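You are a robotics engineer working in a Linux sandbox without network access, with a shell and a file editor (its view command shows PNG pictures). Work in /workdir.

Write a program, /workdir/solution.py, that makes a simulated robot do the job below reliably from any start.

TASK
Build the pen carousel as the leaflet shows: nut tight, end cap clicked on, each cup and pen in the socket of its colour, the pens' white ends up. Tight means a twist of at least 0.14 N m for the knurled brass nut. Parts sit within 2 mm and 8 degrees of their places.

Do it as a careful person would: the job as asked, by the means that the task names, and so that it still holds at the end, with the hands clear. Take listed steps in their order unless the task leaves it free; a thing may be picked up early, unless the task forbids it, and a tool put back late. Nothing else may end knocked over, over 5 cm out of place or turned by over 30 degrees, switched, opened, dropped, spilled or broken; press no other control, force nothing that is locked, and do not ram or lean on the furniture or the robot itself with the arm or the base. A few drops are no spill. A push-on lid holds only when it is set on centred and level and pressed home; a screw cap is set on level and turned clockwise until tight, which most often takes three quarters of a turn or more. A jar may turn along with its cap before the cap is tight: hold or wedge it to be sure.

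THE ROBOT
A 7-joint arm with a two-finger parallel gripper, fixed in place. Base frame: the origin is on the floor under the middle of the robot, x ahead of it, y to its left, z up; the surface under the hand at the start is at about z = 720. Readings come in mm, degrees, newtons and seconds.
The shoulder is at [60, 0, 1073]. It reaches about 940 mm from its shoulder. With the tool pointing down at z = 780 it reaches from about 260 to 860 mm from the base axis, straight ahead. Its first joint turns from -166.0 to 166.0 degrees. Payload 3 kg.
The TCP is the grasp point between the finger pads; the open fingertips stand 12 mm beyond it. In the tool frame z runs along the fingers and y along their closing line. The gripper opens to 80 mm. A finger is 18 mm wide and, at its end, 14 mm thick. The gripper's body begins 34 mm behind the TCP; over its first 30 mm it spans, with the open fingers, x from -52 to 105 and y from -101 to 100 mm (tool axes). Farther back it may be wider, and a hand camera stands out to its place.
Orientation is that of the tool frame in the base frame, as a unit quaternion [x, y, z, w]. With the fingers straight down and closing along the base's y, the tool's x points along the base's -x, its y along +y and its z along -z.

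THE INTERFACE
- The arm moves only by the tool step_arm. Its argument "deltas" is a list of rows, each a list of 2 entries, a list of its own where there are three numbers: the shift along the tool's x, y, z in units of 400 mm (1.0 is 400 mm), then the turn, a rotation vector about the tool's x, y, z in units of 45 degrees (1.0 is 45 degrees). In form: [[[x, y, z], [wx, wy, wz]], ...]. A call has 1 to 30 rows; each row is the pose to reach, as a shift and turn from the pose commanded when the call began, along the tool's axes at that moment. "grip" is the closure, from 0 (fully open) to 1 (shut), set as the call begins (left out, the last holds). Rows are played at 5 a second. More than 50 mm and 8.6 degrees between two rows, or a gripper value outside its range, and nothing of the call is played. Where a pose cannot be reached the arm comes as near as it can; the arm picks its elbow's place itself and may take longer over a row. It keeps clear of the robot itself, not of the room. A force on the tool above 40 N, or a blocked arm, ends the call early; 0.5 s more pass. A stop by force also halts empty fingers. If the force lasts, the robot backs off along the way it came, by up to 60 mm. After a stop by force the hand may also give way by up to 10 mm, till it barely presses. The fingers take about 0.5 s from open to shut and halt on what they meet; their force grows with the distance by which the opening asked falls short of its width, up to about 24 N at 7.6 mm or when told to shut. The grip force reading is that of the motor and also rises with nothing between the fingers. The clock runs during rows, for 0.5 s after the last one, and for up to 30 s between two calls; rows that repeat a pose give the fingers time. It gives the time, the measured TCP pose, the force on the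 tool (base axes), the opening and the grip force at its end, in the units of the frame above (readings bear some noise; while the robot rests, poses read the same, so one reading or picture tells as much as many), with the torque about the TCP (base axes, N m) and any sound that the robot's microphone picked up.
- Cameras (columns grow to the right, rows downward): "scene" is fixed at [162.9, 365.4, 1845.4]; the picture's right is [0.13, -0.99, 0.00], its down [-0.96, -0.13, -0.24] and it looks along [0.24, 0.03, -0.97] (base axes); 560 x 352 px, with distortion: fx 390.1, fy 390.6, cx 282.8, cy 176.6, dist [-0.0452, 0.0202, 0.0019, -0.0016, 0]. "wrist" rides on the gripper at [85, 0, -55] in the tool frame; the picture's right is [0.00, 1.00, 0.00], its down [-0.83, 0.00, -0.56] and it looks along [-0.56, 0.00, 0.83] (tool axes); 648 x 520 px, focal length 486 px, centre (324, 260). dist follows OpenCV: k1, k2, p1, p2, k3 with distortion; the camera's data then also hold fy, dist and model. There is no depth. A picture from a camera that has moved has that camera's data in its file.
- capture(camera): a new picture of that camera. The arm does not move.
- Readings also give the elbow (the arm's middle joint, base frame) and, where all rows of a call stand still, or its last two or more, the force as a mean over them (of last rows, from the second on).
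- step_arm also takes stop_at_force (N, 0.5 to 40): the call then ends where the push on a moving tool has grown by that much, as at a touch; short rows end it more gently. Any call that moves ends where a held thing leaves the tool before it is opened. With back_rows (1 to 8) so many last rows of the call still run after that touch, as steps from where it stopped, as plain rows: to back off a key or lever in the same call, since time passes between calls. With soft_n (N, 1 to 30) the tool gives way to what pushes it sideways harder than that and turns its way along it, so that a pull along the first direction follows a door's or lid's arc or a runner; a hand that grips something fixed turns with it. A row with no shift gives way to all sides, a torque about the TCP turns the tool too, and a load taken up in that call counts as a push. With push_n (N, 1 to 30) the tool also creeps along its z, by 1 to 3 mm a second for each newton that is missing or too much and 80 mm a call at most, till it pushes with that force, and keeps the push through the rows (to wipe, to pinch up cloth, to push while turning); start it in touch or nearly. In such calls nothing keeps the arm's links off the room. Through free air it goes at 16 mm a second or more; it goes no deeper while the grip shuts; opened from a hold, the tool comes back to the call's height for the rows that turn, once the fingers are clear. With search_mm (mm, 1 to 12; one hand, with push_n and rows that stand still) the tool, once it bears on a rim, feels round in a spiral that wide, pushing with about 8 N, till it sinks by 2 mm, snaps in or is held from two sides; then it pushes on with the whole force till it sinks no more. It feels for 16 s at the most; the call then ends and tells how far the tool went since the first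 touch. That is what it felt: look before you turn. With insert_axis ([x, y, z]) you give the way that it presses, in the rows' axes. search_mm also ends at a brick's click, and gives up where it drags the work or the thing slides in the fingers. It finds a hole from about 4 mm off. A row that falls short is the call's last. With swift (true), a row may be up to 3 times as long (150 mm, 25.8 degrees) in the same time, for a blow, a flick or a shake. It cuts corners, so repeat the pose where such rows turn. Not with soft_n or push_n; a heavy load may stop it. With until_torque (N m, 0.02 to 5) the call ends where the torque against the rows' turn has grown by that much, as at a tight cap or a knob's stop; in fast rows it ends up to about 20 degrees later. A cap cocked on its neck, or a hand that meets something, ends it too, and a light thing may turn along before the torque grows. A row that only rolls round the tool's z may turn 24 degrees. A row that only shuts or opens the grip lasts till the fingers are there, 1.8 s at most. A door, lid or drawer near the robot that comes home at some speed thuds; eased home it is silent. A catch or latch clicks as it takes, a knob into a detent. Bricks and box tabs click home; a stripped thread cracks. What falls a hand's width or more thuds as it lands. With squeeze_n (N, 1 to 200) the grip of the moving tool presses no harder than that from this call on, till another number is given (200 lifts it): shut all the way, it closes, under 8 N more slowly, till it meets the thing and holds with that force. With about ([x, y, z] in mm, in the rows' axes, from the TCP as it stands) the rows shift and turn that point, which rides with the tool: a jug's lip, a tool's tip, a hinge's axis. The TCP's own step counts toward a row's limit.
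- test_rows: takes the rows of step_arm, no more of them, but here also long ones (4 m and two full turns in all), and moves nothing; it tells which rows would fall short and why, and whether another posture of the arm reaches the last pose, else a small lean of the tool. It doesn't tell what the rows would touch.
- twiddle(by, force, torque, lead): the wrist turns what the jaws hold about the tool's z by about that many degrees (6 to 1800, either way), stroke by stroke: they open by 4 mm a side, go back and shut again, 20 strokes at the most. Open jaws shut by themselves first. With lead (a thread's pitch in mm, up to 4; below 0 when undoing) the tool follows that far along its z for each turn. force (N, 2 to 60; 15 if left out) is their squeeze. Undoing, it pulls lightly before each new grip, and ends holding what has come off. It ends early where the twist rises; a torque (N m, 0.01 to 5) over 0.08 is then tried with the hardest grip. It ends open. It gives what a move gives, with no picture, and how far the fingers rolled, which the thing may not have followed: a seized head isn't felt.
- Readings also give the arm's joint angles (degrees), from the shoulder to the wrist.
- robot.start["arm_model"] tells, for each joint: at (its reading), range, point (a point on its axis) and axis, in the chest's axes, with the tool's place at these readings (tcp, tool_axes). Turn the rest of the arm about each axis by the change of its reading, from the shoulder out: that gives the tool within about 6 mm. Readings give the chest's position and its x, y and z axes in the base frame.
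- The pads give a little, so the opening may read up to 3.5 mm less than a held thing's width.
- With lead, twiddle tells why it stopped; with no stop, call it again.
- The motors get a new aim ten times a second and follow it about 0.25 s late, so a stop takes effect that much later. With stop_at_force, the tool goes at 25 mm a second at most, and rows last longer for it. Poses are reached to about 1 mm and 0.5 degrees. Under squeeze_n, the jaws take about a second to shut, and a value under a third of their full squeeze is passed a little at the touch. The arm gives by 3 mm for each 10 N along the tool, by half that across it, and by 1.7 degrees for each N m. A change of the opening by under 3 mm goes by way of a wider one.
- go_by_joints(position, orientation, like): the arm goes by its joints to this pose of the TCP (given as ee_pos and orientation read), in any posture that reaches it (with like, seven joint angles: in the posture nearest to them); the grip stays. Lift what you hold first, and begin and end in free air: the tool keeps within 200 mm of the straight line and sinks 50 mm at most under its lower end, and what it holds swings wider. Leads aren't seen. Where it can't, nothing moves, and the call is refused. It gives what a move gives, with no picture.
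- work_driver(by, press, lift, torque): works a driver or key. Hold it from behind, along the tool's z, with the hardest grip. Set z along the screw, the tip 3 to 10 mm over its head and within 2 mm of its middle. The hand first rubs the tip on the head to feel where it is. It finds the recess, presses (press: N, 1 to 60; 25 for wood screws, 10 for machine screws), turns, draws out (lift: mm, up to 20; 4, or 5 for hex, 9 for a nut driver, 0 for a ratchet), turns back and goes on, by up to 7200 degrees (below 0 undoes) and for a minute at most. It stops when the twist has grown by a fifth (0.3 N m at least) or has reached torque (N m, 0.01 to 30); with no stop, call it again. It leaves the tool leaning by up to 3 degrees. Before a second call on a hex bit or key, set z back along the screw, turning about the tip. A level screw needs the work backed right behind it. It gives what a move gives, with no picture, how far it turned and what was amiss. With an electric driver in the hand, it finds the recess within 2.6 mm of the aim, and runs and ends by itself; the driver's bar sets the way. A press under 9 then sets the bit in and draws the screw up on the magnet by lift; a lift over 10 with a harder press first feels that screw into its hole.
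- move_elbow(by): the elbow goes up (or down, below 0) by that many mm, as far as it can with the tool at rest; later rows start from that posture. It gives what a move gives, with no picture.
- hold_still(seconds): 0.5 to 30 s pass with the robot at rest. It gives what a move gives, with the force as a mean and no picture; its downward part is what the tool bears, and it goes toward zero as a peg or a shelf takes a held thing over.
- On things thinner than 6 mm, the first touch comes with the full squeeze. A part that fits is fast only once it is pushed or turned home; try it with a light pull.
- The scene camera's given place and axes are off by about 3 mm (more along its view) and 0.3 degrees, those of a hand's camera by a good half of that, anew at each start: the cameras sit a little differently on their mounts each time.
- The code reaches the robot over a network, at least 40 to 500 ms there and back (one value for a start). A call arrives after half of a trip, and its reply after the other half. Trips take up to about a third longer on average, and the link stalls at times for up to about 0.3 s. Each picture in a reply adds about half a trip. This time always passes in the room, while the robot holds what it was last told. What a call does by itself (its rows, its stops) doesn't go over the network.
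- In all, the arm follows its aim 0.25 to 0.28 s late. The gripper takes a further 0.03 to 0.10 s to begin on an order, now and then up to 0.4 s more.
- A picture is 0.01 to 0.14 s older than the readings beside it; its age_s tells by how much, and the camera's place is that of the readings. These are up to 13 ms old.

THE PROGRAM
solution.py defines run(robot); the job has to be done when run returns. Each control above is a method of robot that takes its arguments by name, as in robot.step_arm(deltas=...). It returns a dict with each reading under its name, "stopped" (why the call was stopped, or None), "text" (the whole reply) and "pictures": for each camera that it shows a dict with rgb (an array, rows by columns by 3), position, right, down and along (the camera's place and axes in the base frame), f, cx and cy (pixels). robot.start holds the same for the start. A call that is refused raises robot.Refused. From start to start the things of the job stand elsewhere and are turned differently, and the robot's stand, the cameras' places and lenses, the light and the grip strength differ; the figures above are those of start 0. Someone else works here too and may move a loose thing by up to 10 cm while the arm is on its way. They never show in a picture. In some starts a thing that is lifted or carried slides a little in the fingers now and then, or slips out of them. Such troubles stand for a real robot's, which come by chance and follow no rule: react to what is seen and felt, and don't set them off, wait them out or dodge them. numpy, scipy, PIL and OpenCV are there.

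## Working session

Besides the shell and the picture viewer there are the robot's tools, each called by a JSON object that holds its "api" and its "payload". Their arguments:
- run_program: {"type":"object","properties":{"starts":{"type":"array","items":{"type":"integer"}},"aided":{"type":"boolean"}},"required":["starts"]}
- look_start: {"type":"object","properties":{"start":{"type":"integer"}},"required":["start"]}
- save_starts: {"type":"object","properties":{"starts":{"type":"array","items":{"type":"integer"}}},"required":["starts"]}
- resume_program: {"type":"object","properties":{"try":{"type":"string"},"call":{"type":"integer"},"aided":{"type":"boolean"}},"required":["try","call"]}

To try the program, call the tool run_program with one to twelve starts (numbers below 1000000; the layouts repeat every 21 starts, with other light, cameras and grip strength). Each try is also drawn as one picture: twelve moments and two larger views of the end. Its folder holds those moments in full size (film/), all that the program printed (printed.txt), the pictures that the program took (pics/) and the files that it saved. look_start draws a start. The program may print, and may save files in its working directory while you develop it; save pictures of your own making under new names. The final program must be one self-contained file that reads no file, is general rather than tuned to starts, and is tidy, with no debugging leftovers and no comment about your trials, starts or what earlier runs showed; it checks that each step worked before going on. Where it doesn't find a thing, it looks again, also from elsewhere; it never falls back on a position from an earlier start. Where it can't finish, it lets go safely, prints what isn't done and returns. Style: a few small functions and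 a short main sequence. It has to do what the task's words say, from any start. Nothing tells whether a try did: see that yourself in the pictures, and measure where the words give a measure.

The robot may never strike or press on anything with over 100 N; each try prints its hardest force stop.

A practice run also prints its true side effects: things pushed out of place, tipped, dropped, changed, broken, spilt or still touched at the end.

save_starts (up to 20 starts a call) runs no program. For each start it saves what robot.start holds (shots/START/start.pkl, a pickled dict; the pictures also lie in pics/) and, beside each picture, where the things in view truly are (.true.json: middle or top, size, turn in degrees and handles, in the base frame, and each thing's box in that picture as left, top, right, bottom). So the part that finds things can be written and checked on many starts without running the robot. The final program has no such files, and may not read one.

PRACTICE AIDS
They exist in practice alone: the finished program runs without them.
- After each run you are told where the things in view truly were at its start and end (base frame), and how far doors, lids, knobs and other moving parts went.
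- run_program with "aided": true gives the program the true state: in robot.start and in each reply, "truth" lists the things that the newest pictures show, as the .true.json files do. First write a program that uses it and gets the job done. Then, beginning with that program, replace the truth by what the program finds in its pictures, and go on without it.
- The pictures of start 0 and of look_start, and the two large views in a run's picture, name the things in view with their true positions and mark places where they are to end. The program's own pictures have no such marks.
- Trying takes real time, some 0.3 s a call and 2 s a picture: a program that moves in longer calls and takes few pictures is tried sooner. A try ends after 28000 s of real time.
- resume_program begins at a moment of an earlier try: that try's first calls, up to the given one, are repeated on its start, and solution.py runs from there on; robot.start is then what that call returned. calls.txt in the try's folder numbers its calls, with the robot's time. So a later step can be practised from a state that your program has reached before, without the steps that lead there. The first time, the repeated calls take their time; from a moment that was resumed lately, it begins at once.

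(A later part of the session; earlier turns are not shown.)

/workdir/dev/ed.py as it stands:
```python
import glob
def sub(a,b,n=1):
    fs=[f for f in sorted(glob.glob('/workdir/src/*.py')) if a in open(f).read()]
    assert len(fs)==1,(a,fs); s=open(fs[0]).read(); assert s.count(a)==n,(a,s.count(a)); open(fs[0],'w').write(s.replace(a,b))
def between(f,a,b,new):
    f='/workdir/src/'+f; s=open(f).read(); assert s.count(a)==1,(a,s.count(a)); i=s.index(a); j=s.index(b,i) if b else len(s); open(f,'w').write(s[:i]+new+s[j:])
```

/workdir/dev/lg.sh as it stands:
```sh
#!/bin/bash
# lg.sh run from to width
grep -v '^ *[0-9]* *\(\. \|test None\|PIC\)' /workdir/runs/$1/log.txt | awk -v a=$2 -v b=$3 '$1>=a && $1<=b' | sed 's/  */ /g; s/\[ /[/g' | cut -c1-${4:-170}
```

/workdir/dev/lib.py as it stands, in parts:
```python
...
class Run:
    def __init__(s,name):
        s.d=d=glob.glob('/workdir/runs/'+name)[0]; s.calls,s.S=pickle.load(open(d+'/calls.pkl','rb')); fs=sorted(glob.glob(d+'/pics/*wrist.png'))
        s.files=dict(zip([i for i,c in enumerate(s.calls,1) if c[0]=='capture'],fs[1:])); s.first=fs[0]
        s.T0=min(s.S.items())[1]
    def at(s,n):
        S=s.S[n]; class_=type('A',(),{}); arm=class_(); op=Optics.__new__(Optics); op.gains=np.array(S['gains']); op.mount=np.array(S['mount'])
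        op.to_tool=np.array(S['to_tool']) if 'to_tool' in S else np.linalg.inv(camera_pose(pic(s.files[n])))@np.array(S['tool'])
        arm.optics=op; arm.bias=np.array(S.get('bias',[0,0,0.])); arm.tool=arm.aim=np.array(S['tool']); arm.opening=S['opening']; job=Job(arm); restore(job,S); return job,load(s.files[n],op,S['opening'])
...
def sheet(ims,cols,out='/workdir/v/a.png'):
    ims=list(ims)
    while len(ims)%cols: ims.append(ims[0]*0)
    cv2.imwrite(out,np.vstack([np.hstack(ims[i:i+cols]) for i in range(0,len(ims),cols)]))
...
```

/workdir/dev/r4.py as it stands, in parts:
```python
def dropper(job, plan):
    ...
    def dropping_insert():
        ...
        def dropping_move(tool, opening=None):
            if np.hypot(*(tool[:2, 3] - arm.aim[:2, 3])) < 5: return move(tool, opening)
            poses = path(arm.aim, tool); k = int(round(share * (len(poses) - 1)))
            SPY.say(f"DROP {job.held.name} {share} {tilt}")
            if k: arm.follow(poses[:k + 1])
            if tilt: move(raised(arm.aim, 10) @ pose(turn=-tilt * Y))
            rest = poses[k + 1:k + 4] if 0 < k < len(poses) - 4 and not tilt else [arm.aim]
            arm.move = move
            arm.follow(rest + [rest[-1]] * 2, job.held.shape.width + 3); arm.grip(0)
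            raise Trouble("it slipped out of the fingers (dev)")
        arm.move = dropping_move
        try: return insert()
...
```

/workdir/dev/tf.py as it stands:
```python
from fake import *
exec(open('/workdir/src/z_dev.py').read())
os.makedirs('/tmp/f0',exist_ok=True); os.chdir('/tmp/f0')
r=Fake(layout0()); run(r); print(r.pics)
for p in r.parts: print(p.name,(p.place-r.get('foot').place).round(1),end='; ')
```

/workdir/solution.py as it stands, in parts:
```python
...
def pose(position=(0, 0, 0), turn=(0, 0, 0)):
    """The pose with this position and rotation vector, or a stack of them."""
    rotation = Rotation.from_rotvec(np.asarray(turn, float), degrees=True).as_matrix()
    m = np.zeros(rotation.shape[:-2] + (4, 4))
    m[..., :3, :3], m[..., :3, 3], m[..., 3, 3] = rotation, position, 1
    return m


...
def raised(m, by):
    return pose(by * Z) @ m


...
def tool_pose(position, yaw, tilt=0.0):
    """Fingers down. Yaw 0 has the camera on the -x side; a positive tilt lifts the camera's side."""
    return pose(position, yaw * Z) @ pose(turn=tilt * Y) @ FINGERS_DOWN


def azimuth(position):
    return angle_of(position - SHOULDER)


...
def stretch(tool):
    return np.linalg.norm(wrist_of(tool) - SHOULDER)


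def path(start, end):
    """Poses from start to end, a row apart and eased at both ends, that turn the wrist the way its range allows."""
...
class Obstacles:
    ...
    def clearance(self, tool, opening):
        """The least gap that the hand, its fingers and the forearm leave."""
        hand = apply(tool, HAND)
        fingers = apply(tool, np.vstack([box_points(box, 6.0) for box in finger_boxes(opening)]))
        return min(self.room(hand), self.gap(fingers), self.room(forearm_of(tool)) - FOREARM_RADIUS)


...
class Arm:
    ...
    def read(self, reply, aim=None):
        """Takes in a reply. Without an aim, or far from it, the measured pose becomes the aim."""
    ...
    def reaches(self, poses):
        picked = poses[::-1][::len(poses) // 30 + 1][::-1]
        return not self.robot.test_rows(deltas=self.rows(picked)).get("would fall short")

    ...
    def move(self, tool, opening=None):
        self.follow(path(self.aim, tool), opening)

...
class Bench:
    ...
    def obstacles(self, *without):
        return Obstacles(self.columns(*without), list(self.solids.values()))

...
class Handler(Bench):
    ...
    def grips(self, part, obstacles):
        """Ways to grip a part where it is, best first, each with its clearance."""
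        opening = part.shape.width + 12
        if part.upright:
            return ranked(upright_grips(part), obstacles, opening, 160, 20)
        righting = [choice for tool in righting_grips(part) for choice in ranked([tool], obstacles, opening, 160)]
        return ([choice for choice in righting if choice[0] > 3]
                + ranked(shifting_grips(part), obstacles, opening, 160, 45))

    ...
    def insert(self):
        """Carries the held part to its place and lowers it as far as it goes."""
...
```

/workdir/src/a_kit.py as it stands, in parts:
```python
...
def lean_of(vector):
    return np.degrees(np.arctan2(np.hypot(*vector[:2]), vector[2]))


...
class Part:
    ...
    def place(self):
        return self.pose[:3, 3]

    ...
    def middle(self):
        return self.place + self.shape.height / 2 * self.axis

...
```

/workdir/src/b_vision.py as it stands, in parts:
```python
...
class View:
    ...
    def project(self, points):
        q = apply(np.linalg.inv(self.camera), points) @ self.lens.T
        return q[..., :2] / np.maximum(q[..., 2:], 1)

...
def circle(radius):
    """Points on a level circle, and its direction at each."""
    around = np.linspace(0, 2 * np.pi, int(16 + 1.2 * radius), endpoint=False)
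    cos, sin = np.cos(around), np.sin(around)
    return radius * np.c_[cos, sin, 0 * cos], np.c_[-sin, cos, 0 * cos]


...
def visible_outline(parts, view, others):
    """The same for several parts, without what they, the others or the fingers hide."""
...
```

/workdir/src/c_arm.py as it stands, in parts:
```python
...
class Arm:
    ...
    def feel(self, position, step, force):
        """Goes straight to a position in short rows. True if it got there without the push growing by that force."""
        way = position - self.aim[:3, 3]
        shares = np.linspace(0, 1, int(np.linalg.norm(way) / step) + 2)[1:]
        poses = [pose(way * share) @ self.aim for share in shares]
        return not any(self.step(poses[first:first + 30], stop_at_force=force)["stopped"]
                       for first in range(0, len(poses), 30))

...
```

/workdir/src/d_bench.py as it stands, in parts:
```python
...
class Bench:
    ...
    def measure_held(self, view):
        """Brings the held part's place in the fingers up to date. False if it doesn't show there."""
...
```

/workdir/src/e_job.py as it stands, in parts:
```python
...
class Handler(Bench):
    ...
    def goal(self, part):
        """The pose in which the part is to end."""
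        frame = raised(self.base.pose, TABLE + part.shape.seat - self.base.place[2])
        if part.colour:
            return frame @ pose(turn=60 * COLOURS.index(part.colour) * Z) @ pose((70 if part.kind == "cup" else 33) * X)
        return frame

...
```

```bash
cd /workdir && python - <<'EOF'
import sys; sys.path.insert(0,'dev')
from ed import sub
sub("return ([choice for choice in righting if choice[0] > 3]","return ([choice for choice in righting if choice[0] > 5]")
s=open('dev/r4.py').read()
s=s.replace("            if tilt: move(raised(arm.aim, 10) @ pose(turn=-tilt * Y))\n","""            if tilt:
                a = arm.aim; ob = job.obstacles()
                opts = [tool_pose(a[:3, 3] + h * Z, azimuth(a[:3, 3]) + roll, sg * tilt) for h in (0, 40, 80) for roll in (0, 90, 180, -90) for sg in (1, -1)]
                for t in opts:
                    if all(ob.clearance(q, 50) > 15 for q in path(a, t)) and 250 < stretch(t) < 690 and arm.reaches(path(a, t)): move(t); break
""")
open('dev/r4.py','w').write(s)
EOF
cat > dev/s1.py <<'EOF'
SCEN = {
 (437, 480): ((), {'bearing': (0.5, 30), 'sleeve': (0.3, 80), 'ring': (0.4, 30), 'collar': (0.5, 40), 'nut': (0.4, 80), 'cap': (0.3, 80)}),
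 (523, 223): ((), {'turntable': (0.5, 0), 'sleeve': (0.7, 0), 'ring': (0.6, 0), 'collar': (0.7, 0), 'nut': (0.7, 0), 'cap': (0.7, 0)}),
 (444, 450): (('collar', 'nut', 'cap'), {'red cup': (0, 80), 'orange cup': (0.3, 80), 'yellow cup': (0.4, 70), 'green cup': (0.85, 0), 'red pen': (0.6, 0), 'orange pen': (0.85, 0)}),
 (508, 308): (('collar', 'nut', 'cap', 'cup'), {'red pen': (0.1, 0), 'orange pen': (0.3, 0), 'yellow pen': (0.5, 0), 'green pen': (0.75, 0), 'blue pen': (0.9, 0), 'purple pen': (0.4, 0)}),
}
EOF
cat src/[a-y]_*.py src/z_dev.py dev/r4.py dev/s1.py > solution.py && cd dev && OMP_NUM_THREADS=1 timeout 550 python tf.py | tail -5 | cut -c1-600
```

```text
The carousel is built.
calls 494 clock 744.9000000000285 cpu 276
122
foot [0. 0. 0.]; bearing [-0.   0.1 14. ]; turntable [ 0.3 -0.  24. ]; sleeve [ 0.3  0.7 30. ]; ring [ 0.8  0.1 76. ]; collar [ 2.   0.9 92. ]; red cup [42.8 55.8 30. ]; red pen [21.6 27.4 30. ]; orange cup [-26.6  64.6  30. ]; orange pen [-12.4  30.4  30. ]; yellow cup [-69.2   8.8  30. ]; yellow pen [-32.3   4.4  30. ]; green cup [-42.  -55.5  30. ]; green pen [-20.1 -24.9  30. ]; blue cup [ 27.4 -64.7  30. ]; blue pen [ 13.  -30.8  30. ]; nut [  1.3   0.  101. ]; cap [  0.1  -0.3 118. ]; purple cup [69.8 -9.6 30. ]; purple pen [32.8 -4.7 30. ]; 
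```

{"api": "run_program", "payload": {"starts": [14,11,16,13], "aided": true}}

```text
start 14: the program ran to its end; ended at 2683 s after 839 calls; force stops 0; side effects: none; picture: runs/019_start14/film.png
truly, at the start (base frame, mm): carousel foot middle [437.0, 480.0, 784.0], turned -47.0 degrees; sealed bearing middle [195.0, 428.0, 725.0], turned -51.0 degrees; carousel turntable middle [289.0, 634.0, 754.0], turned -35.0 degrees; wooden sleeve middle [484.0, 598.0, 743.0], turned 98.0 degrees; pen ring middle [403.0, 267.0, 728.0], turned 150.0 degrees; nylon collar middle [633.0, 486.0, 724.0], turned 88.0 degrees; red clip cup middle [598.0, 87.0, 741.0], turned 160.0 degrees; red felt pen middle [589.0, 322.0, 795.0], turned -40.0 degrees; orange clip cup middle [71.0, 713.0, 741.0], turned 110.0 degrees; orange felt pen middle [520.0, 315.0, 795.0], turned -40.0 degrees; yellow clip cup middle [202.0, 785.0, 741.0], turned -123.0 degrees; yellow felt pen middle [557.0, 284.0, 795.0], turned -40.0 degrees; green clip cup middle [662.0, 233.0, 741.0], turned -25.0 degrees; green felt pen middle [621.0, 360.0, 795.0], turned -40.0 degrees; blue clip cup middle [349.0, 367.0, 741.0], turned 88.0 degrees; blue felt pen middle [552.0, 353.0, 795.0], turned -40.0 degrees
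truly, at the end (base frame, mm): carousel foot middle [434.0, 478.0, 784.0], turned -51.0 degrees; carousel turntable middle [435.0, 478.0, 778.0], turned -54.0 degrees; wooden sleeve middle [435.0, 478.0, 773.0], turned -174.0 degrees; pen ring middle [435.0, 478.0, 804.0], turned 126.0 degrees; red clip cup middle [598.0, 87.0, 741.0], turned 160.0 degrees; red felt pen middle [589.0, 322.0, 795.0], turned -40.0 degrees; orange clip cup middle [71.0, 713.0, 741.0], turned 110.0 degrees; orange felt pen middle [520.0, 315.0, 795.0], turned -40.0 degrees; yellow clip cup middle [202.0, 785.0, 741.0], turned -123.0 degrees; yellow felt pen middle [557.0, 284.0, 795.0], turned -40.0 degrees; green clip cup middle [662.0, 233.0, 741.0], turned -25.0 degrees; green felt pen middle [621.0, 360.0, 795.0], turned -40.0 degrees; blue clip cup middle [359.0, 320.0, 741.0], turned 142.0 degrees; blue felt pen middle [552.0, 353.0, 795.0], turned -40.0 degrees; purple felt pen middle [585.0, 391.0, 795.0], turned -40.0 degrees; knurled brass nut middle [434.0, 479.0, 819.0], turned 150.0 degrees
bearing: it slipped out of the fingers (dev)
bearing: it isn't where it was
sleeve: it slipped out of the fingers (dev)
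ring: it slipped out of the fingers (dev)
collar: it slipped out of the fingers (dev)
collar: can't find the collar
collar: can't find the collar
FAILED collar
nut: it slipped out of the fingers (dev)
nut: it doesn't sit in its place
nut: it doesn't get tight
FAILED nut
cap: it slipped out of the fingers (dev)
cap: no room for the hand to grip it
cap: no free spot to put it down
cap: no free spot to put it down
FAILED cap
calls 839 clock 2682.0 cpu 2079

start 11: the program ran to its end; ended at 1707 s after 621 calls; force stops 0; side effects: none; picture: runs/019_start11/film.png
truly, at the start (base frame, mm): carousel foot middle [523.0, 223.0, 784.0], turned -29.0 degrees; sealed bearing middle [350.0, 182.0, 725.0], turned -96.0 degrees; carousel turntable middle [518.0, 451.0, 754.0], turned -8.0 degrees; wooden sleeve middle [354.0, 75.0, 743.0], turned -69.0 degrees; pen ring middle [425.0, -147.0, 728.0], turned -96.0 degrees; nylon collar middle [535.0, 79.0, 724.0], turned 31.0 degrees; red clip cup middle [338.0, -53.0, 741.0], turned 122.0 degrees; red felt pen middle [550.0, -24.0, 795.0], turned -90.0 degrees; orange clip cup middle [355.0, 557.0, 741.0], turned 139.0 degrees; orange felt pen middle [500.0, 24.0, 795.0], turned -90.0 degrees; yellow clip cup middle [504.0, 654.0, 741.0], turned 38.0 degrees; yellow felt pen middle [500.0, -24.0, 795.0], turned -90.0 degrees; green clip cup middle [726.0, -50.0, 741.0], turned -41.0 degrees; green felt pen middle [600.0, -24.0, 795.0], turned -90.0 degrees; blue clip cup middle [335.0, 317.0, 741.0], turned -50.0 degrees; blue felt pen middle [550.0, 24.0, 795.0], turned -90.0 degrees
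truly, at the end (base frame, mm): carousel turntable middle [523.0, 223.0, 778.0], turned -33.0 degrees; pen ring middle [522.0, 223.0, 804.0], turned -35.0 degrees; nylon collar middle [336.0, 59.0, 735.0], turned -170.0 degrees; red clip cup middle [338.0, -53.0, 741.0], turned 122.0 degrees; red felt pen middle [550.0, -24.0, 795.0], turned -90.0 degrees; orange clip cup middle [355.0, 557.0, 741.0], turned 139.0 degrees; orange felt pen middle [500.0, 24.0, 795.0], turned -90.0 degrees; yellow clip cup middle [504.0, 654.0, 741.0], turned 38.0 degrees; yellow felt pen middle [500.0, -24.0, 795.0], turned -90.0 degrees; green clip cup middle [726.0, -50.0, 741.0], turned -41.0 degrees; green felt pen middle [600.0, -24.0, 795.0], turned -90.0 degrees; blue clip cup middle [335.0, 317.0, 741.0], turned -50.0 degrees; blue felt pen middle [550.0, 24.0, 795.0], turned -90.0 degrees; purple clip cup middle [336.0, 637.0, 741.0], turned 42.0 degrees; purple felt pen middle [600.0, 24.0, 795.0], turned -90.0 degrees; knurled brass nut middle [523.0, 223.0, 829.0], turned -27.0 degrees
turntable: it slipped out of the fingers (dev)
sleeve: it slipped out of the fingers (dev)
ring: it slipped out of the fingers (dev)
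collar: it slipped out of the fingers (dev)
collar: can't find the collar
collar: no room for the hand to grip it
FAILED collar
nut: it slipped out of the fingers (dev)
cap: it slipped out of the fingers (dev)
calls 621 clock 1707.2 cpu 1301

start 16: the program ran to its end; ended at 1416 s after 696 calls; force stops 0; side effects: none; picture: runs/019_start16/film.png
truly, at the start (base frame, mm): carousel foot middle [444.0, 450.0, 784.0], turned -46.0 degrees; sealed bearing middle [224.0, 345.0, 725.0], turned 49.0 degrees; carousel turntable middle [254.0, 633.0, 754.0], turned -22.0 degrees; wooden sleeve middle [277.0, 415.0, 743.0], turned -115.0 degrees; pen ring middle [462.0, 233.0, 728.0], turned -91.0 degrees; nylon collar middle [580.0, 506.0, 724.0], turned -57.0 degrees; red clip cup middle [698.0, 203.0, 741.0], turned 130.0 degrees; red felt pen middle [664.0, 332.0, 795.0], turned -55.0 degrees; orange clip cup middle [111.0, 516.0, 741.0], turned -86.0 degrees; orange felt pen middle [596.0, 342.0, 795.0], turned -55.0 degrees; yellow clip cup middle [191.0, 821.0, 741.0], turned 124.0 degrees; yellow felt pen middle [623.0, 303.0, 795.0], turned -55.0 degrees; green clip cup middle [531.0, 144.0, 741.0], turned 32.0 degrees; green felt pen middle [705.0, 361.0, 795.0], turned -55.0 degrees; blue clip cup middle [-11.0, 643.0, 741.0], turned 173.0 degrees; blue felt pen middle [637.0, 371.0, 795.0], turned -55.0 degrees
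truly, at the end (base frame, mm): carousel foot middle [444.0, 450.0, 784.0], turned -46.0 degrees; carousel turntable middle [443.0, 450.0, 778.0], turned -45.0 degrees; wooden sleeve middle [443.0, 449.0, 773.0], turned -134.0 degrees; pen ring middle [444.0, 450.0, 804.0], turned -45.0 degrees; red clip cup middle [394.0, 400.0, 771.0], turned -175.0 degrees; red felt pen middle [581.0, 465.0, 726.0], turned 152.0 degrees; orange clip cup middle [461.0, 382.0, 771.0], turned -22.0 degrees; orange felt pen middle [452.0, 418.0, 817.0], turned 149.0 degrees; yellow clip cup middle [354.0, 600.0, 741.0], turned -57.0 degrees; yellow felt pen middle [624.0, 303.0, 795.0], turned -55.0 degrees; green clip cup middle [620.0, 447.0, 742.0], turned 98.0 degrees; green felt pen middle [705.0, 361.0, 795.0], turned -55.0 degrees; blue clip cup middle [426.0, 517.0, 771.0], turned -52.0 degrees; blue felt pen middle [637.0, 371.0, 795.0], turned -55.0 degrees; purple clip cup middle [376.0, 468.0, 771.0], turned -88.0 degrees; purple felt pen middle [677.0, 400.0, 795.0], turned -55.0 degrees
red cup: it slipped out of the fingers (dev)
orange cup: it slipped out of the fingers (dev)
yellow cup: it isn't where it was
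yellow cup: it slipped out of the fingers (dev)
yellow cup: it isn't where it was
FAILED yellow cup
green cup: it slipped out of the fingers (dev)
green cup: no room for the hand to grip it
green cup: no room for the hand to grip it
FAILED green cup
red pen: it slipped out of the fingers (dev)
red pen: no room for the hand to grip it
red pen: no room for the hand to grip it
FAILED red pen
orange pen: it slipped out of the fingers (dev)
orange pen: it isn't where it was
calls 696 clock 1414.9 cpu 324

start 13: the program ran to its end; ended at 2132 s after 1075 calls; force stops 0; side effects: none; picture: runs/019_start13/film.png
truly, at the start (base frame, mm): carousel foot middle [508.0, 308.0, 784.0], turned -58.0 degrees; sealed bearing middle [335.0, 259.0, 725.0], turned -43.0 degrees; carousel turntable middle [281.0, 485.0, 754.0], turned 141.0 degrees; wooden sleeve middle [372.0, 341.0, 743.0], turned -45.0 degrees; pen ring middle [450.0, 130.0, 728.0], turned -73.0 degrees; nylon collar middle [609.0, 86.0, 724.0], turned 133.0 degrees; red clip cup middle [553.0, -5.0, 741.0], turned 173.0 degrees; red felt pen middle [704.0, 185.0, 795.0], turned -34.0 degrees; orange clip cup middle [318.0, 714.0, 741.0], turned -123.0 degrees; orange felt pen middle [636.0, 170.0, 795.0], turned -34.0 degrees; yellow clip cup middle [139.0, 592.0, 741.0], turned 47.0 degrees; yellow felt pen middle [676.0, 143.0, 795.0], turned -34.0 degrees; green clip cup middle [829.0, 143.0, 741.0], turned -148.0 degrees; green felt pen middle [732.0, 226.0, 795.0], turned -34.0 degrees; blue clip cup middle [222.0, 299.0, 741.0], turned 87.0 degrees; blue felt pen middle [664.0, 212.0, 795.0], turned -34.0 degrees
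truly, at the end (base frame, mm): carousel foot middle [508.0, 308.0, 784.0], turned -58.0 degrees; carousel turntable middle [507.0, 308.0, 778.0], turned 107.0 degrees; wooden sleeve middle [507.0, 308.0, 773.0], turned -63.0 degrees; pen ring middle [507.0, 308.0, 804.0], turned -73.0 degrees; nylon collar middle [609.0, 86.0, 724.0], turned 133.0 degrees; red clip cup middle [553.0, -5.0, 741.0], turned 173.0 degrees; red felt pen middle [679.0, 35.0, 726.0], turned 76.0 degrees; orange clip cup middle [318.0, 714.0, 741.0], turned -123.0 degrees; orange felt pen middle [783.0, 342.0, 726.0], turned -74.0 degrees; yellow felt pen middle [483.0, 331.0, 817.0], turned -122.0 degrees; green clip cup middle [829.0, 143.0, 741.0], turned -148.0 degrees; green felt pen middle [495.0, 273.0, 815.0], turned 1.0 degrees; blue clip cup middle [222.0, 299.0, 741.0], turned 87.0 degrees; blue felt pen middle [476.0, 111.0, 726.0], turned 75.0 degrees; purple clip cup middle [155.0, 382.0, 741.0], turned -63.0 degrees; purple felt pen middle [675.0, 143.0, 795.0], turned 105.0 degrees
bearing: it isn't where it was
red pen: it slipped out of the fingers (dev)
red pen: it won't go into its place
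red pen: it slipped out of the fingers
FAILED red pen
orange pen: it slipped out of the fingers (dev)
orange pen: it won't go into its place
orange pen: no free spot to put it down
orange pen: no free spot to put it down
FAILED orange pen
yellow pen: it slipped out of the fingers (dev)
green pen: it slipped out of the fingers (dev)
green pen: it isn't where it was
green pen: it isn't where it was
FAILED green pen
blue pen: it isn't between the fingers
blue pen: it slipped out of the fingers (dev)
blue pen: it won't go into its place
FAILED blue pen
purple pen: it slipped out of the fingers (dev)
purple pen: it won't go into its place
purple pen: it won't go into its place
FAILED purple pen
calls 1075 clock 2132.1 cpu 441
```

```bash
cd /workdir; dev/lg.sh 019_start13 200 1100 170 | grep -E 'DROP|< examine|! [^f]|< put_down|< take|< enter|< check|held|locate.*False|measure .*False' | sed 's/middle.*axis \[/ax[/; s/Trouble//' | head -75
```

```text
 206 < examine red pen[646.5 226.5 726. ]80.5/90.0 = True ax[0.16 0.99 0. ] TRUE [657.0, 293.0, 726.0] yaw -10.0 tilt 90 [0.55, 0.16, 0.61, 
 220 < take red pen[646.4 226.2 726. ]80.4/90.0 = None 
 228 < put_down = None 
 239 < take red pen[497.1 501.9 726. ]173.8/90.0 = None 
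 243 < measure_held = True in_tool [75.37 1.03 98.92] axis [-38.8 -0.4] [0.87, 0.86]
 248 < measure_held = True in_tool [74.45 1.02 99.71] axis [-38.4 -0.4] [0.87, 0.87]
 253 < enter = False 
 256 < measure_held = True in_tool [76.83 -0.99 99.04] axis [-39. 0.5] [0.7, 0.41]
 258 < measure_held = True in_tool [74.85 -1. 95.48] axis [-39.8 0.6] [0.69, 0.85]
 263 < enter = False 
 266 < measure_held = True in_tool [74.58 -1.03 90.53] axis [-41.5 0.7] [0.7, 0.9]
 268 < measure_held = True in_tool [74.71 -0.97 90.58] axis [-41.4 0.6] [0.91, 0.91]
 273 < enter = False 
 274 ! insert ("it won't go into its place")
 283 < enter = False 
 287 ! lower_to ('it slipped out of the fingers')
 287 ! put_down ('it slipped out of the fingers')
 287 ! recover ('it slipped out of the fingers')
 301 < take orange pen[637.1 170.6 728. ]0.0/0.0 = None 
 303 DROP orange pen 0.3 0
 306 ! insert ('it slipped out of the fingers (dev)')
 330 < examine orange pen[624.4 451.4 911.6]174.1/169.2 = False ax[0.19 -0.02 -0.98] TRUE [510.0, 251.0, 764.0] yaw 94.0 tilt 90 [0.0, 0.14, 
 359 < examine orange pen[578.2 256.5 763.7]-176.0/89.8 = True ax[-1. -0.07 0. ] TRUE [510.0, 251.0, 764.0] yaw 94.0 tilt 90 [0.51, -0.01, 0
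 373 < take orange pen[578.4 256.5 763.7]-176.1/89.8 = None 
 380 < put_down = None 
 391 < take orange pen[541.6 94.6 726. ]-43.6/90.0 = None 
 396 < measure_held = True in_tool [75.39 0.51 99.65] axis [-38.4 -0.1] [0.72, 0.75]
 398 < measure_held = True in_tool [72.01 0.69 102.7 ] axis [-34.9 -0.3] [0.7, 0.76]
 400 < measure_held = True in_tool [66.36 0.82 97.26] axis [-35.2 -0.4] [0.71, 0.82]
 404 < enter = False 
 407 < measure_held = True in_tool [67.75 0.97 96.31] axis [-35.6 -0.4] [0.83, 0.79]
 411 < enter = False 
 414 < measure_held = True in_tool [67.41 2.05 96.45] axis [-35.4 -1. ] [0.82, 0.83]
 418 < enter = False 
 421 < measure_held = True in_tool [67.09 2.16 96.62] axis [-35.4 -1.1] [0.83, 0.71]
 425 < enter = False 
 426 ! insert ("it won't go into its place")
 434 < enter = False 
 442 < enter = False 
 442 ! put_down ('no free spot to put it down')
 442 ! recover ('no free spot to put it down')
 450 < enter = False 
 457 < enter = False 
 457 ! put_down ('no free spot to put it down')
 470 < take yellow pen[676.6 143.5 728. ]0.0/0.0 = None 
 472 DROP yellow pen 0.5 0
 475 ! insert ('it slipped out of the fingers (dev)')
 497 < examine yellow pen[432.7 373.2 726. ]133.2/90.0 = True ax[-0.68 0.73 0. ] TRUE [386.0, 422.0, 726.0] yaw -137.0 tilt 90 [0.44, 0.16, 
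 511 < take yellow pen[432.5 374. 726. ]133.3/90.0 = None 
 515 < measure_held = True in_tool [78.04 0.18 98.51] axis [-39.9 0. ] [0.84, 0.84]
 517 < measure_held = True in_tool [78.21 0.17 98.24] axis [-40.1 0.1] [0.8, 0.84]
 521 < enter = True 
 524 < check yellow pen[482.8 329.9 750. ]109.3/0.3 = None [0.64]
 535 < take green pen[732.3 226.5 728. ]0.0/0.0 = None 
 537 DROP green pen 0.75 0
 540 ! insert ('it slipped out of the fingers (dev)')
 597 < examine green pen[493.3 256.9 886.4]-111.3/166.6 = True ax[0.08 0.22 -0.97] TRUE [498.0, 271.0, 822.0] yaw 3.0 tilt 13 [0.13, 0.63, 0.
 604 < measure green pen[493.3 256.9 886.4]-111.3/166.6 = False [0.0]
 604 < locate green pen[493.3 256.9 886.4]-111.3/166.6 = False 
 604 ! pick ("it isn't where it was")
 628 < examine green pen[666.1 412.3 857. ]-157.0/140.5 = False ax[0.59 0.25 -0.77] TRUE [498.0, 271.0, 822.0] yaw 3.0 tilt 13 [0.74, 0.09]
 656 < examine green pen[493.3 257. 886.4]-111.1/166.6 = True ax[0.08 0.22 -0.97] TRUE [498.0, 271.0, 822.0] yaw 3.0 tilt 13 [0.61, 0.67, 0.
 663 < measure green pen[493.3 257. 886.4]-111.1/166.6 = False [0.0]
 663 < locate green pen[493.3 257. 886.4]-111.1/166.6 = False 
 663 ! pick ("it isn't where it was")
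 673 ! take ("it isn't between the fingers")
 673 ! pick ("it isn't between the fingers")
 698 < examine blue pen[677.8 235.5 762.1]141.0/88.8 = True ax[-0.78 0.63 0.02] TRUE [625.0, 277.0, 763.0] yaw 51.0 tilt 89 [0.69, 0.76, 0.7
 712 < take blue pen[678.1 234.8 762.1]141.0/88.8 = None 
 719 < put_down = None 
 730 < take blue pen[539.7 93.1 726. ]165.4/90.0 = None 
 732 DROP blue pen 0.9 0
 735 ! insert ('it slipped out of the fingers (dev)')
 758 < examine blue pen[527.7 256.7 772.9]101.4/111.0 = True ax[0.18 -0.92 -0.36] TRUE [540.0, 195.0, 749.0] yaw -150.0 tilt 111 [0.71, 0.75
 771 < take blue pen[527.7 256.9 772.9]101.4/111.0 = None 
```

```bash
cd /workdir && awk '($1>=239 && $1<=263)||($1>=394&&$1<=404)' runs/019_start13/log.txt | sed 's/  */ /g; s/stop_at_force/saf/' | grep -v PIC | cut -c1-200; cd dev; python - <<'EOF'
from lib import *
r=Run('019_start13'); ims=[]
for k in (243,248,256,266,396,398,400,517):
    j,v=r.at(k); j.measure_held(v); im=np.ascontiguousarray(v.raw[...,::-1])
    for parts in ([j.held],[j.ring]):
        for q in v.project(visible_outline(parts,v,[])[0]): cv2.circle(im,tuple(np.round(q*16).astype(int)),16,(0,255,0),-1,cv2.LINE_AA,4)
    ims.append(im[:,130:-130])
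    print(k,j.held.place.round(1),j.goal(j.held)[:3,3].round(1),r.S[k]['truth'].get(j.held.name,{}).get('centre'),j.held.middle.round(1),r.S[k]['truth'].get(j.held.name,{}).get('tilt'))
sheet(ims,4)
EOF
```

```text
 239 . step1 {'grip': 1.0} [372.7, 514.5, 737.4] F[-0.4, 0.1, -0.1] w11.2 j8 
 239 < take red pen[497.1 501.9 726. ]173.8/90.0 = None 
 239 < pick red pen[497.1 501.9 726. ]173.8/90.0 = None 
 239 > insert t=422
 240 test None
 240 < first_in_reach = [548. 315.7 874. ]roll118tilt-45.9 clear [16.0] 
 240 < best_way = [127.50,0] 
 241 . step8 [373.7, 516.4, 989.3] F[-0.9, 0.3, 0.2] w11.2 j15 
 242 . step14 [549.4, 318.0, 988.4] F[0.5, 0.6, -0.8] w11.2 j11 
 243 < measure_held = True in_tool [75.37 1.03 98.92] axis [-38.8 -0.4] [0.87, 0.86]
 243 < measure_carousel = True turntable[507.7 307.8 744. ]22.9/0.3 
 244 test None
 244 < first_in_reach = [548.8 315.5 873.6]roll117tilt-42.8 clear [14.3] 
 244 < best_way = [127.50,0] 
 245 . step3 [549.3, 315.9, 988.1] F[0.4, 0.2, -1.6] w11.2 j11 
 246 . step2 [549.4, 315.9, 986.9] F[0.4, 0.4, 0.3] w11.2 j11 
 247 . step4 [548.7, 315.7, 932.2] F[-0.2, -1.3, -0.9] w11.2 j11 
 248 < measure_held = True in_tool [74.45 1.02 99.71] axis [-38.4 -0.4] [0.87, 0.87]
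 248 < measure_carousel = True turntable[507.7 307.8 744. ]22.9/0.3 
 249 . step4 {'saf': 7} [548.9, 315.7, 929.4] F[-0.4, -0.2, 0.8] w11.2 j11 
 250 . step15 {'saf': 7} [550.4, 314.7, 925.7] F[-0.3, 0.7, 2.1] w11.2 j11 stopped in row 12: touch
 251 . step2 {'push_n': 8, 'insert_axis': [0.68, 0.0, 0.73], 'search_mm': 3} [551.5, 314.2, 922.2] F[-1.1, 0.8, 7.1] w11.2 j12 the tool went since the first touch: [1.8, -0.5, -3.1]
 252 . step15 {'saf': 9} [551.2, 314.3, 922.5] F[0.9, -0.1, 2.7] w11.2 j12 stopped in row 3: touch
 253 . step30 {'saf': 5} [550.5, 313.7, 922.4] F[-0.3, 0.2, 3.0] w11.2 j12 stopped in row 5: touch
 253 < enter = False 
 254 . step2 [550.0, 313.4, 931.2] F[0.0, -0.7, 0.3] w11.2 j13 
 255 . step2 [548.2, 314.9, 932.2] F[-0.2, 0.4, -0.1] w11.2 j13 
 256 < measure_held = True in_tool [76.83 -0.99 99.04] axis [-39. 0.5] [0.7, 0.41]
 256 < measure_carousel = True turntable[509.6 308. 744. ]22.3/0.3 [0.65, 0.94]
 257 . step2 [549.3, 315.3, 932.0] F[0.8, -0.5, -0.6] w11.2 j13 
 258 < measure_held = True in_tool [74.85 -1. 95.48] axis [-39.8 0.6] [0.69, 0.85]
 258 < measure_carousel = True turntable[509.6 308. 744. ]22.3/0.3 
 259 . step7 {'saf': 7} [548.9, 316.6, 925.8] F[0.3, -0.3, -0.1] w11.2 j13 
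 260 . step15 {'saf': 7} [549.8, 315.5, 922.7] F[0.8, -0.2, 1.9] w11.2 j13 stopped in row 13: touch
 261 . step2 {'push_n': 8, 'insert_axis': [0.68, -0.01, 0.73], 'search_mm': 3} [549.2, 316.9, 918.8] F[-0.4, 0.8, 7.3] w11.2 j14 the tool went since the first touch: [-0.3, 2.1, -3.4]
 262 . step15 {'saf': 9} [549.2, 317.1, 919.3] F[-0.1, 0.5, 3.0] w11.2 j14 stopped in row 3: touch
 263 . step30 {'saf': 5} [548.6, 317.3, 918.9] F[0.1, 0.1, 2.3] w11.2 j14 stopped in row 5: touch
 263 < enter = False 
 394 . step14 [522.7, 341.0, 998.7] F[0.6, 0.0, -0.2] w11.0 j-5 
 395 . step2 [523.1, 341.1, 987.9] F[-0.4, 0.5, -0.2] w11.0 j-5 
 396 < measure_held = True in_tool [75.39 0.51 99.65] axis [-38.4 -0.1] [0.72, 0.75]
 396 < measure_carousel = True turntable[507.6 307.9 744. ]21.4/0.3 
 397 . step4 [523.2, 339.8, 932.7] F[-0.2, -0.5, 0.1] w11.0 j-4 
 398 < measure_held = True in_tool [ 72.01 0.69 102.7 ] axis [-34.9 -0.3] [0.7, 0.76]
 398 < measure_carousel = True turntable[507.6 307.9 744. ]21.4/0.3 
 399 . step3 [517.3, 340.1, 934.1] F[0.0, 0.0, 0.2] w11.0 j-5 
 400 < measure_held = True in_tool [66.36 0.82 97.26] axis [-35.2 -0.4] [0.71, 0.82]
 400 < measure_carousel = True turntable[507.6 307.9 744. ]21.4/0.3 
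 401 . step11 {'saf': 7} [518.7, 340.5, 924.8] F[0.3, -1.1, 0.2] w11.0 j-4 
 402 . step15 {'saf': 7} [519.0, 340.9, 913.2] F[-0.3, 0.0, -0.7] w11.0 j-6 
 403 . step14 {'saf': 9} [519.7, 340.5, 876.4] F[0.4, 0.0, 1.1] w11.0 j-5 stopped in row 14: touch
 404 . step13 {'saf': 5} [518.9, 340.1, 876.5] F[1.5, -1.4, -0.1] w11.0 j-5 stopped in row 3: touch
 404 < enter = False 
243 [298.9 301.1 814.3] [538.1 320.6 749.8] [539.0, 323.0, 931.0] [340.3 325.  861.9] 1
248 [283.5 290.6 701.9] [538.1 320.6 749.8] [541.0, 319.0, 875.0] [331.7 317.6 740.6] 3
256 [431.2 287.7 811. ] [538.1 320.6 749.8] [542.0, 319.0, 877.0] [475.6 299.3 860.4] 4
266 [406.1 278.4 823.1] [540.1 320.5 749.8] [543.0, 319.0, 877.0] [462.6 294.4 856.5] 4
396 [563.9 153.9 790.3] [512.6 340.5 749.9] [510.0, 341.0, 930.0] [608.4 166.  839.6] 2
398 [ 475.1   43.4 1076.4] [512.6 340.5 749.9] [511.0, 340.0, 874.0] [ 534.9   49.6 1107.1] 2
400 [ 425.4  180.7 1098.4] [512.6 340.5 749.9] [510.0, 340.0, 875.0] [ 483.3  208.5 1119.2] 3
517 [495.2 231.  950.9] [482.8 329.9 750. ] [482.0, 330.0, 874.0] [503.6 277.2 999.4] 1
```

View /workdir/v/a.png

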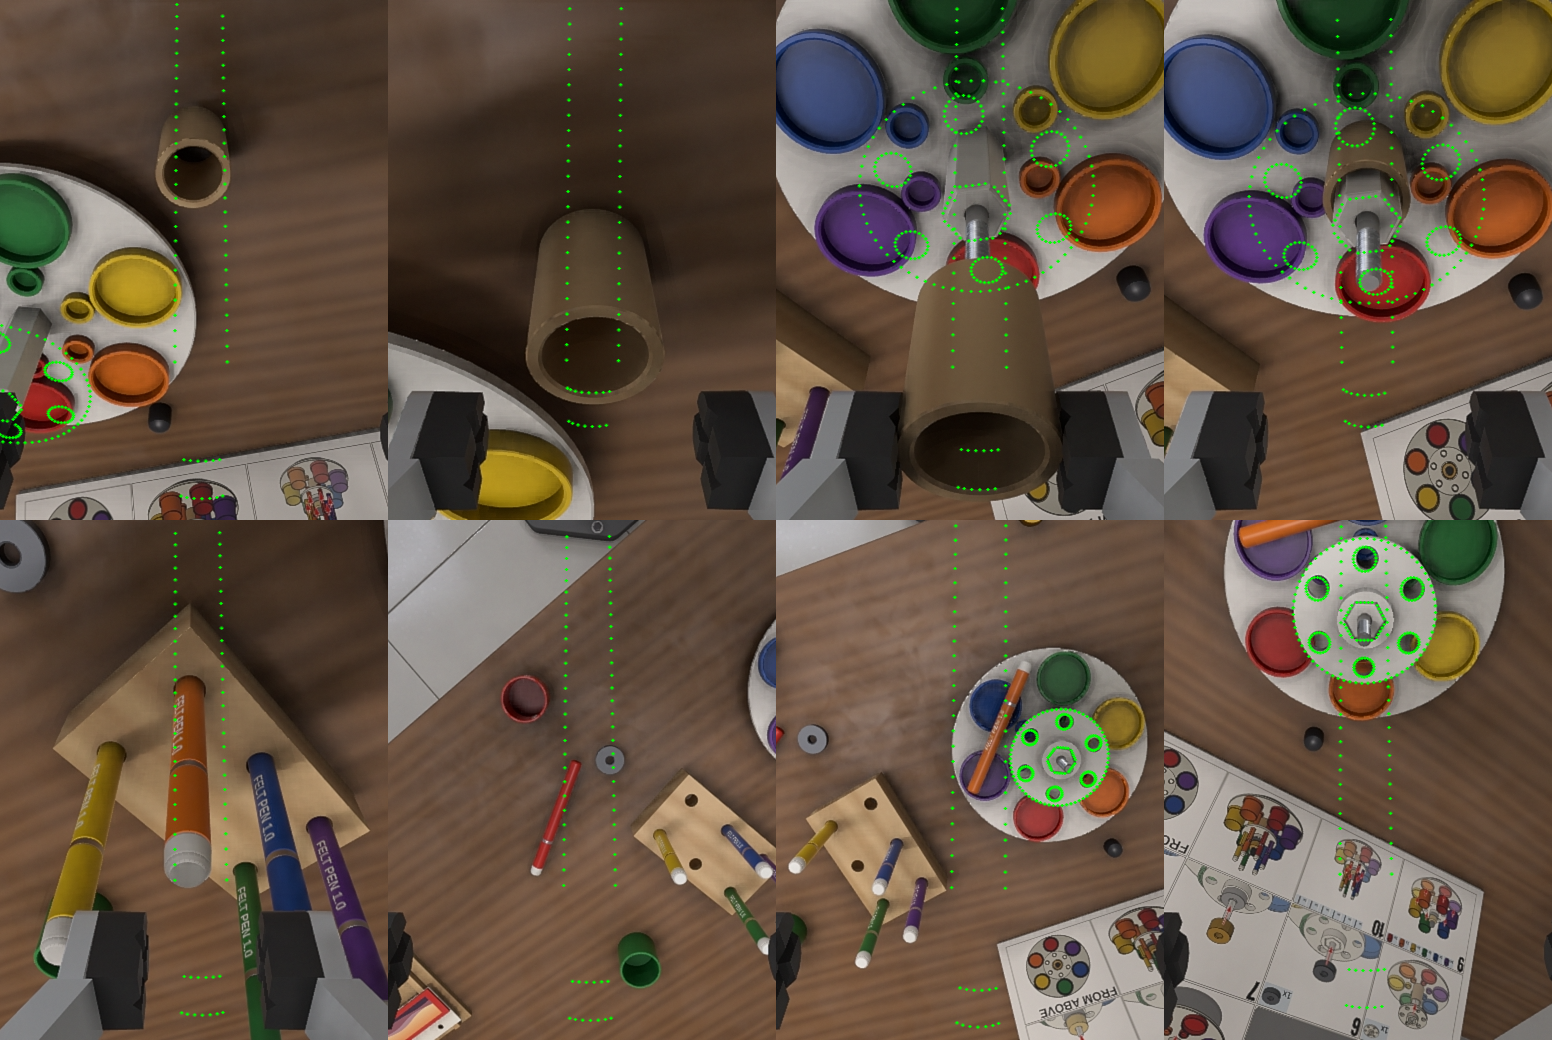

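```bash
cd /workdir/dev; sed -i "s|fs=sorted(glob.glob(d+'/pics/\*wrist.png'))|fs=sorted(glob.glob(d+'/pics/*wrist.png'),key=lambda f:int(os.path.basename(f).split('_')[0]))|" lib.py; python - <<'EOF'
from lib import *
r=Run('019_start13'); ims=[]
for k in (243,248,266,398,400,517):
    j,v=r.at(k); j.measure_held(v); im=np.ascontiguousarray(v.raw[...,::-1])
    for parts in ([j.held],[j.ring]):
        for q in v.project(visible_outline(parts,v,[])[0]): cv2.circle(im,tuple(np.round(q*16).astype(int)),16,(0,255,0),-1,cv2.LINE_AA,4)
    ims.append(im[:,190:-190])
    T=r.S[k]['truth'].get(j.held.name,{}); print(k,j.held.place.round(1),j.goal(j.held)[:3,3].round(1),T.get('centre'),j.held.middle.round(1),T.get('tilt'),round(lean_of(j.held.axis),1))
sheet(ims,6)
EOF
```

```text
243 [532.8 326.2 865. ] [538.1 320.6 749.8] [539.0, 323.0, 931.0] [536.7 324.8 932.3] 1 3.5
248 [537.4 321.5 808.4] [538.1 320.6 749.8] [541.0, 319.0, 875.0] [538.6 321.4 875.9] 3 1.0
266 [542.4 318.5 811.1] [540.1 320.5 749.8] [543.0, 319.0, 877.0] [540.1 320.6 878.5] 4 2.6
398 [508.2 339.7 807.8] [512.6 340.5 749.9] [511.0, 340.0, 874.0] [513.9 340.  875. ] 2 4.8
400 [511.1 340.1 816.4] [512.6 340.5 749.9] [510.0, 340.0, 875.0] [511.2 340.3 883.9] 3 0.2
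517 [482.6 329.1 807.4] [482.8 329.9 750. ] [482.0, 330.0, 874.0] [482.8 329.6 874.9] 1 0.4
```

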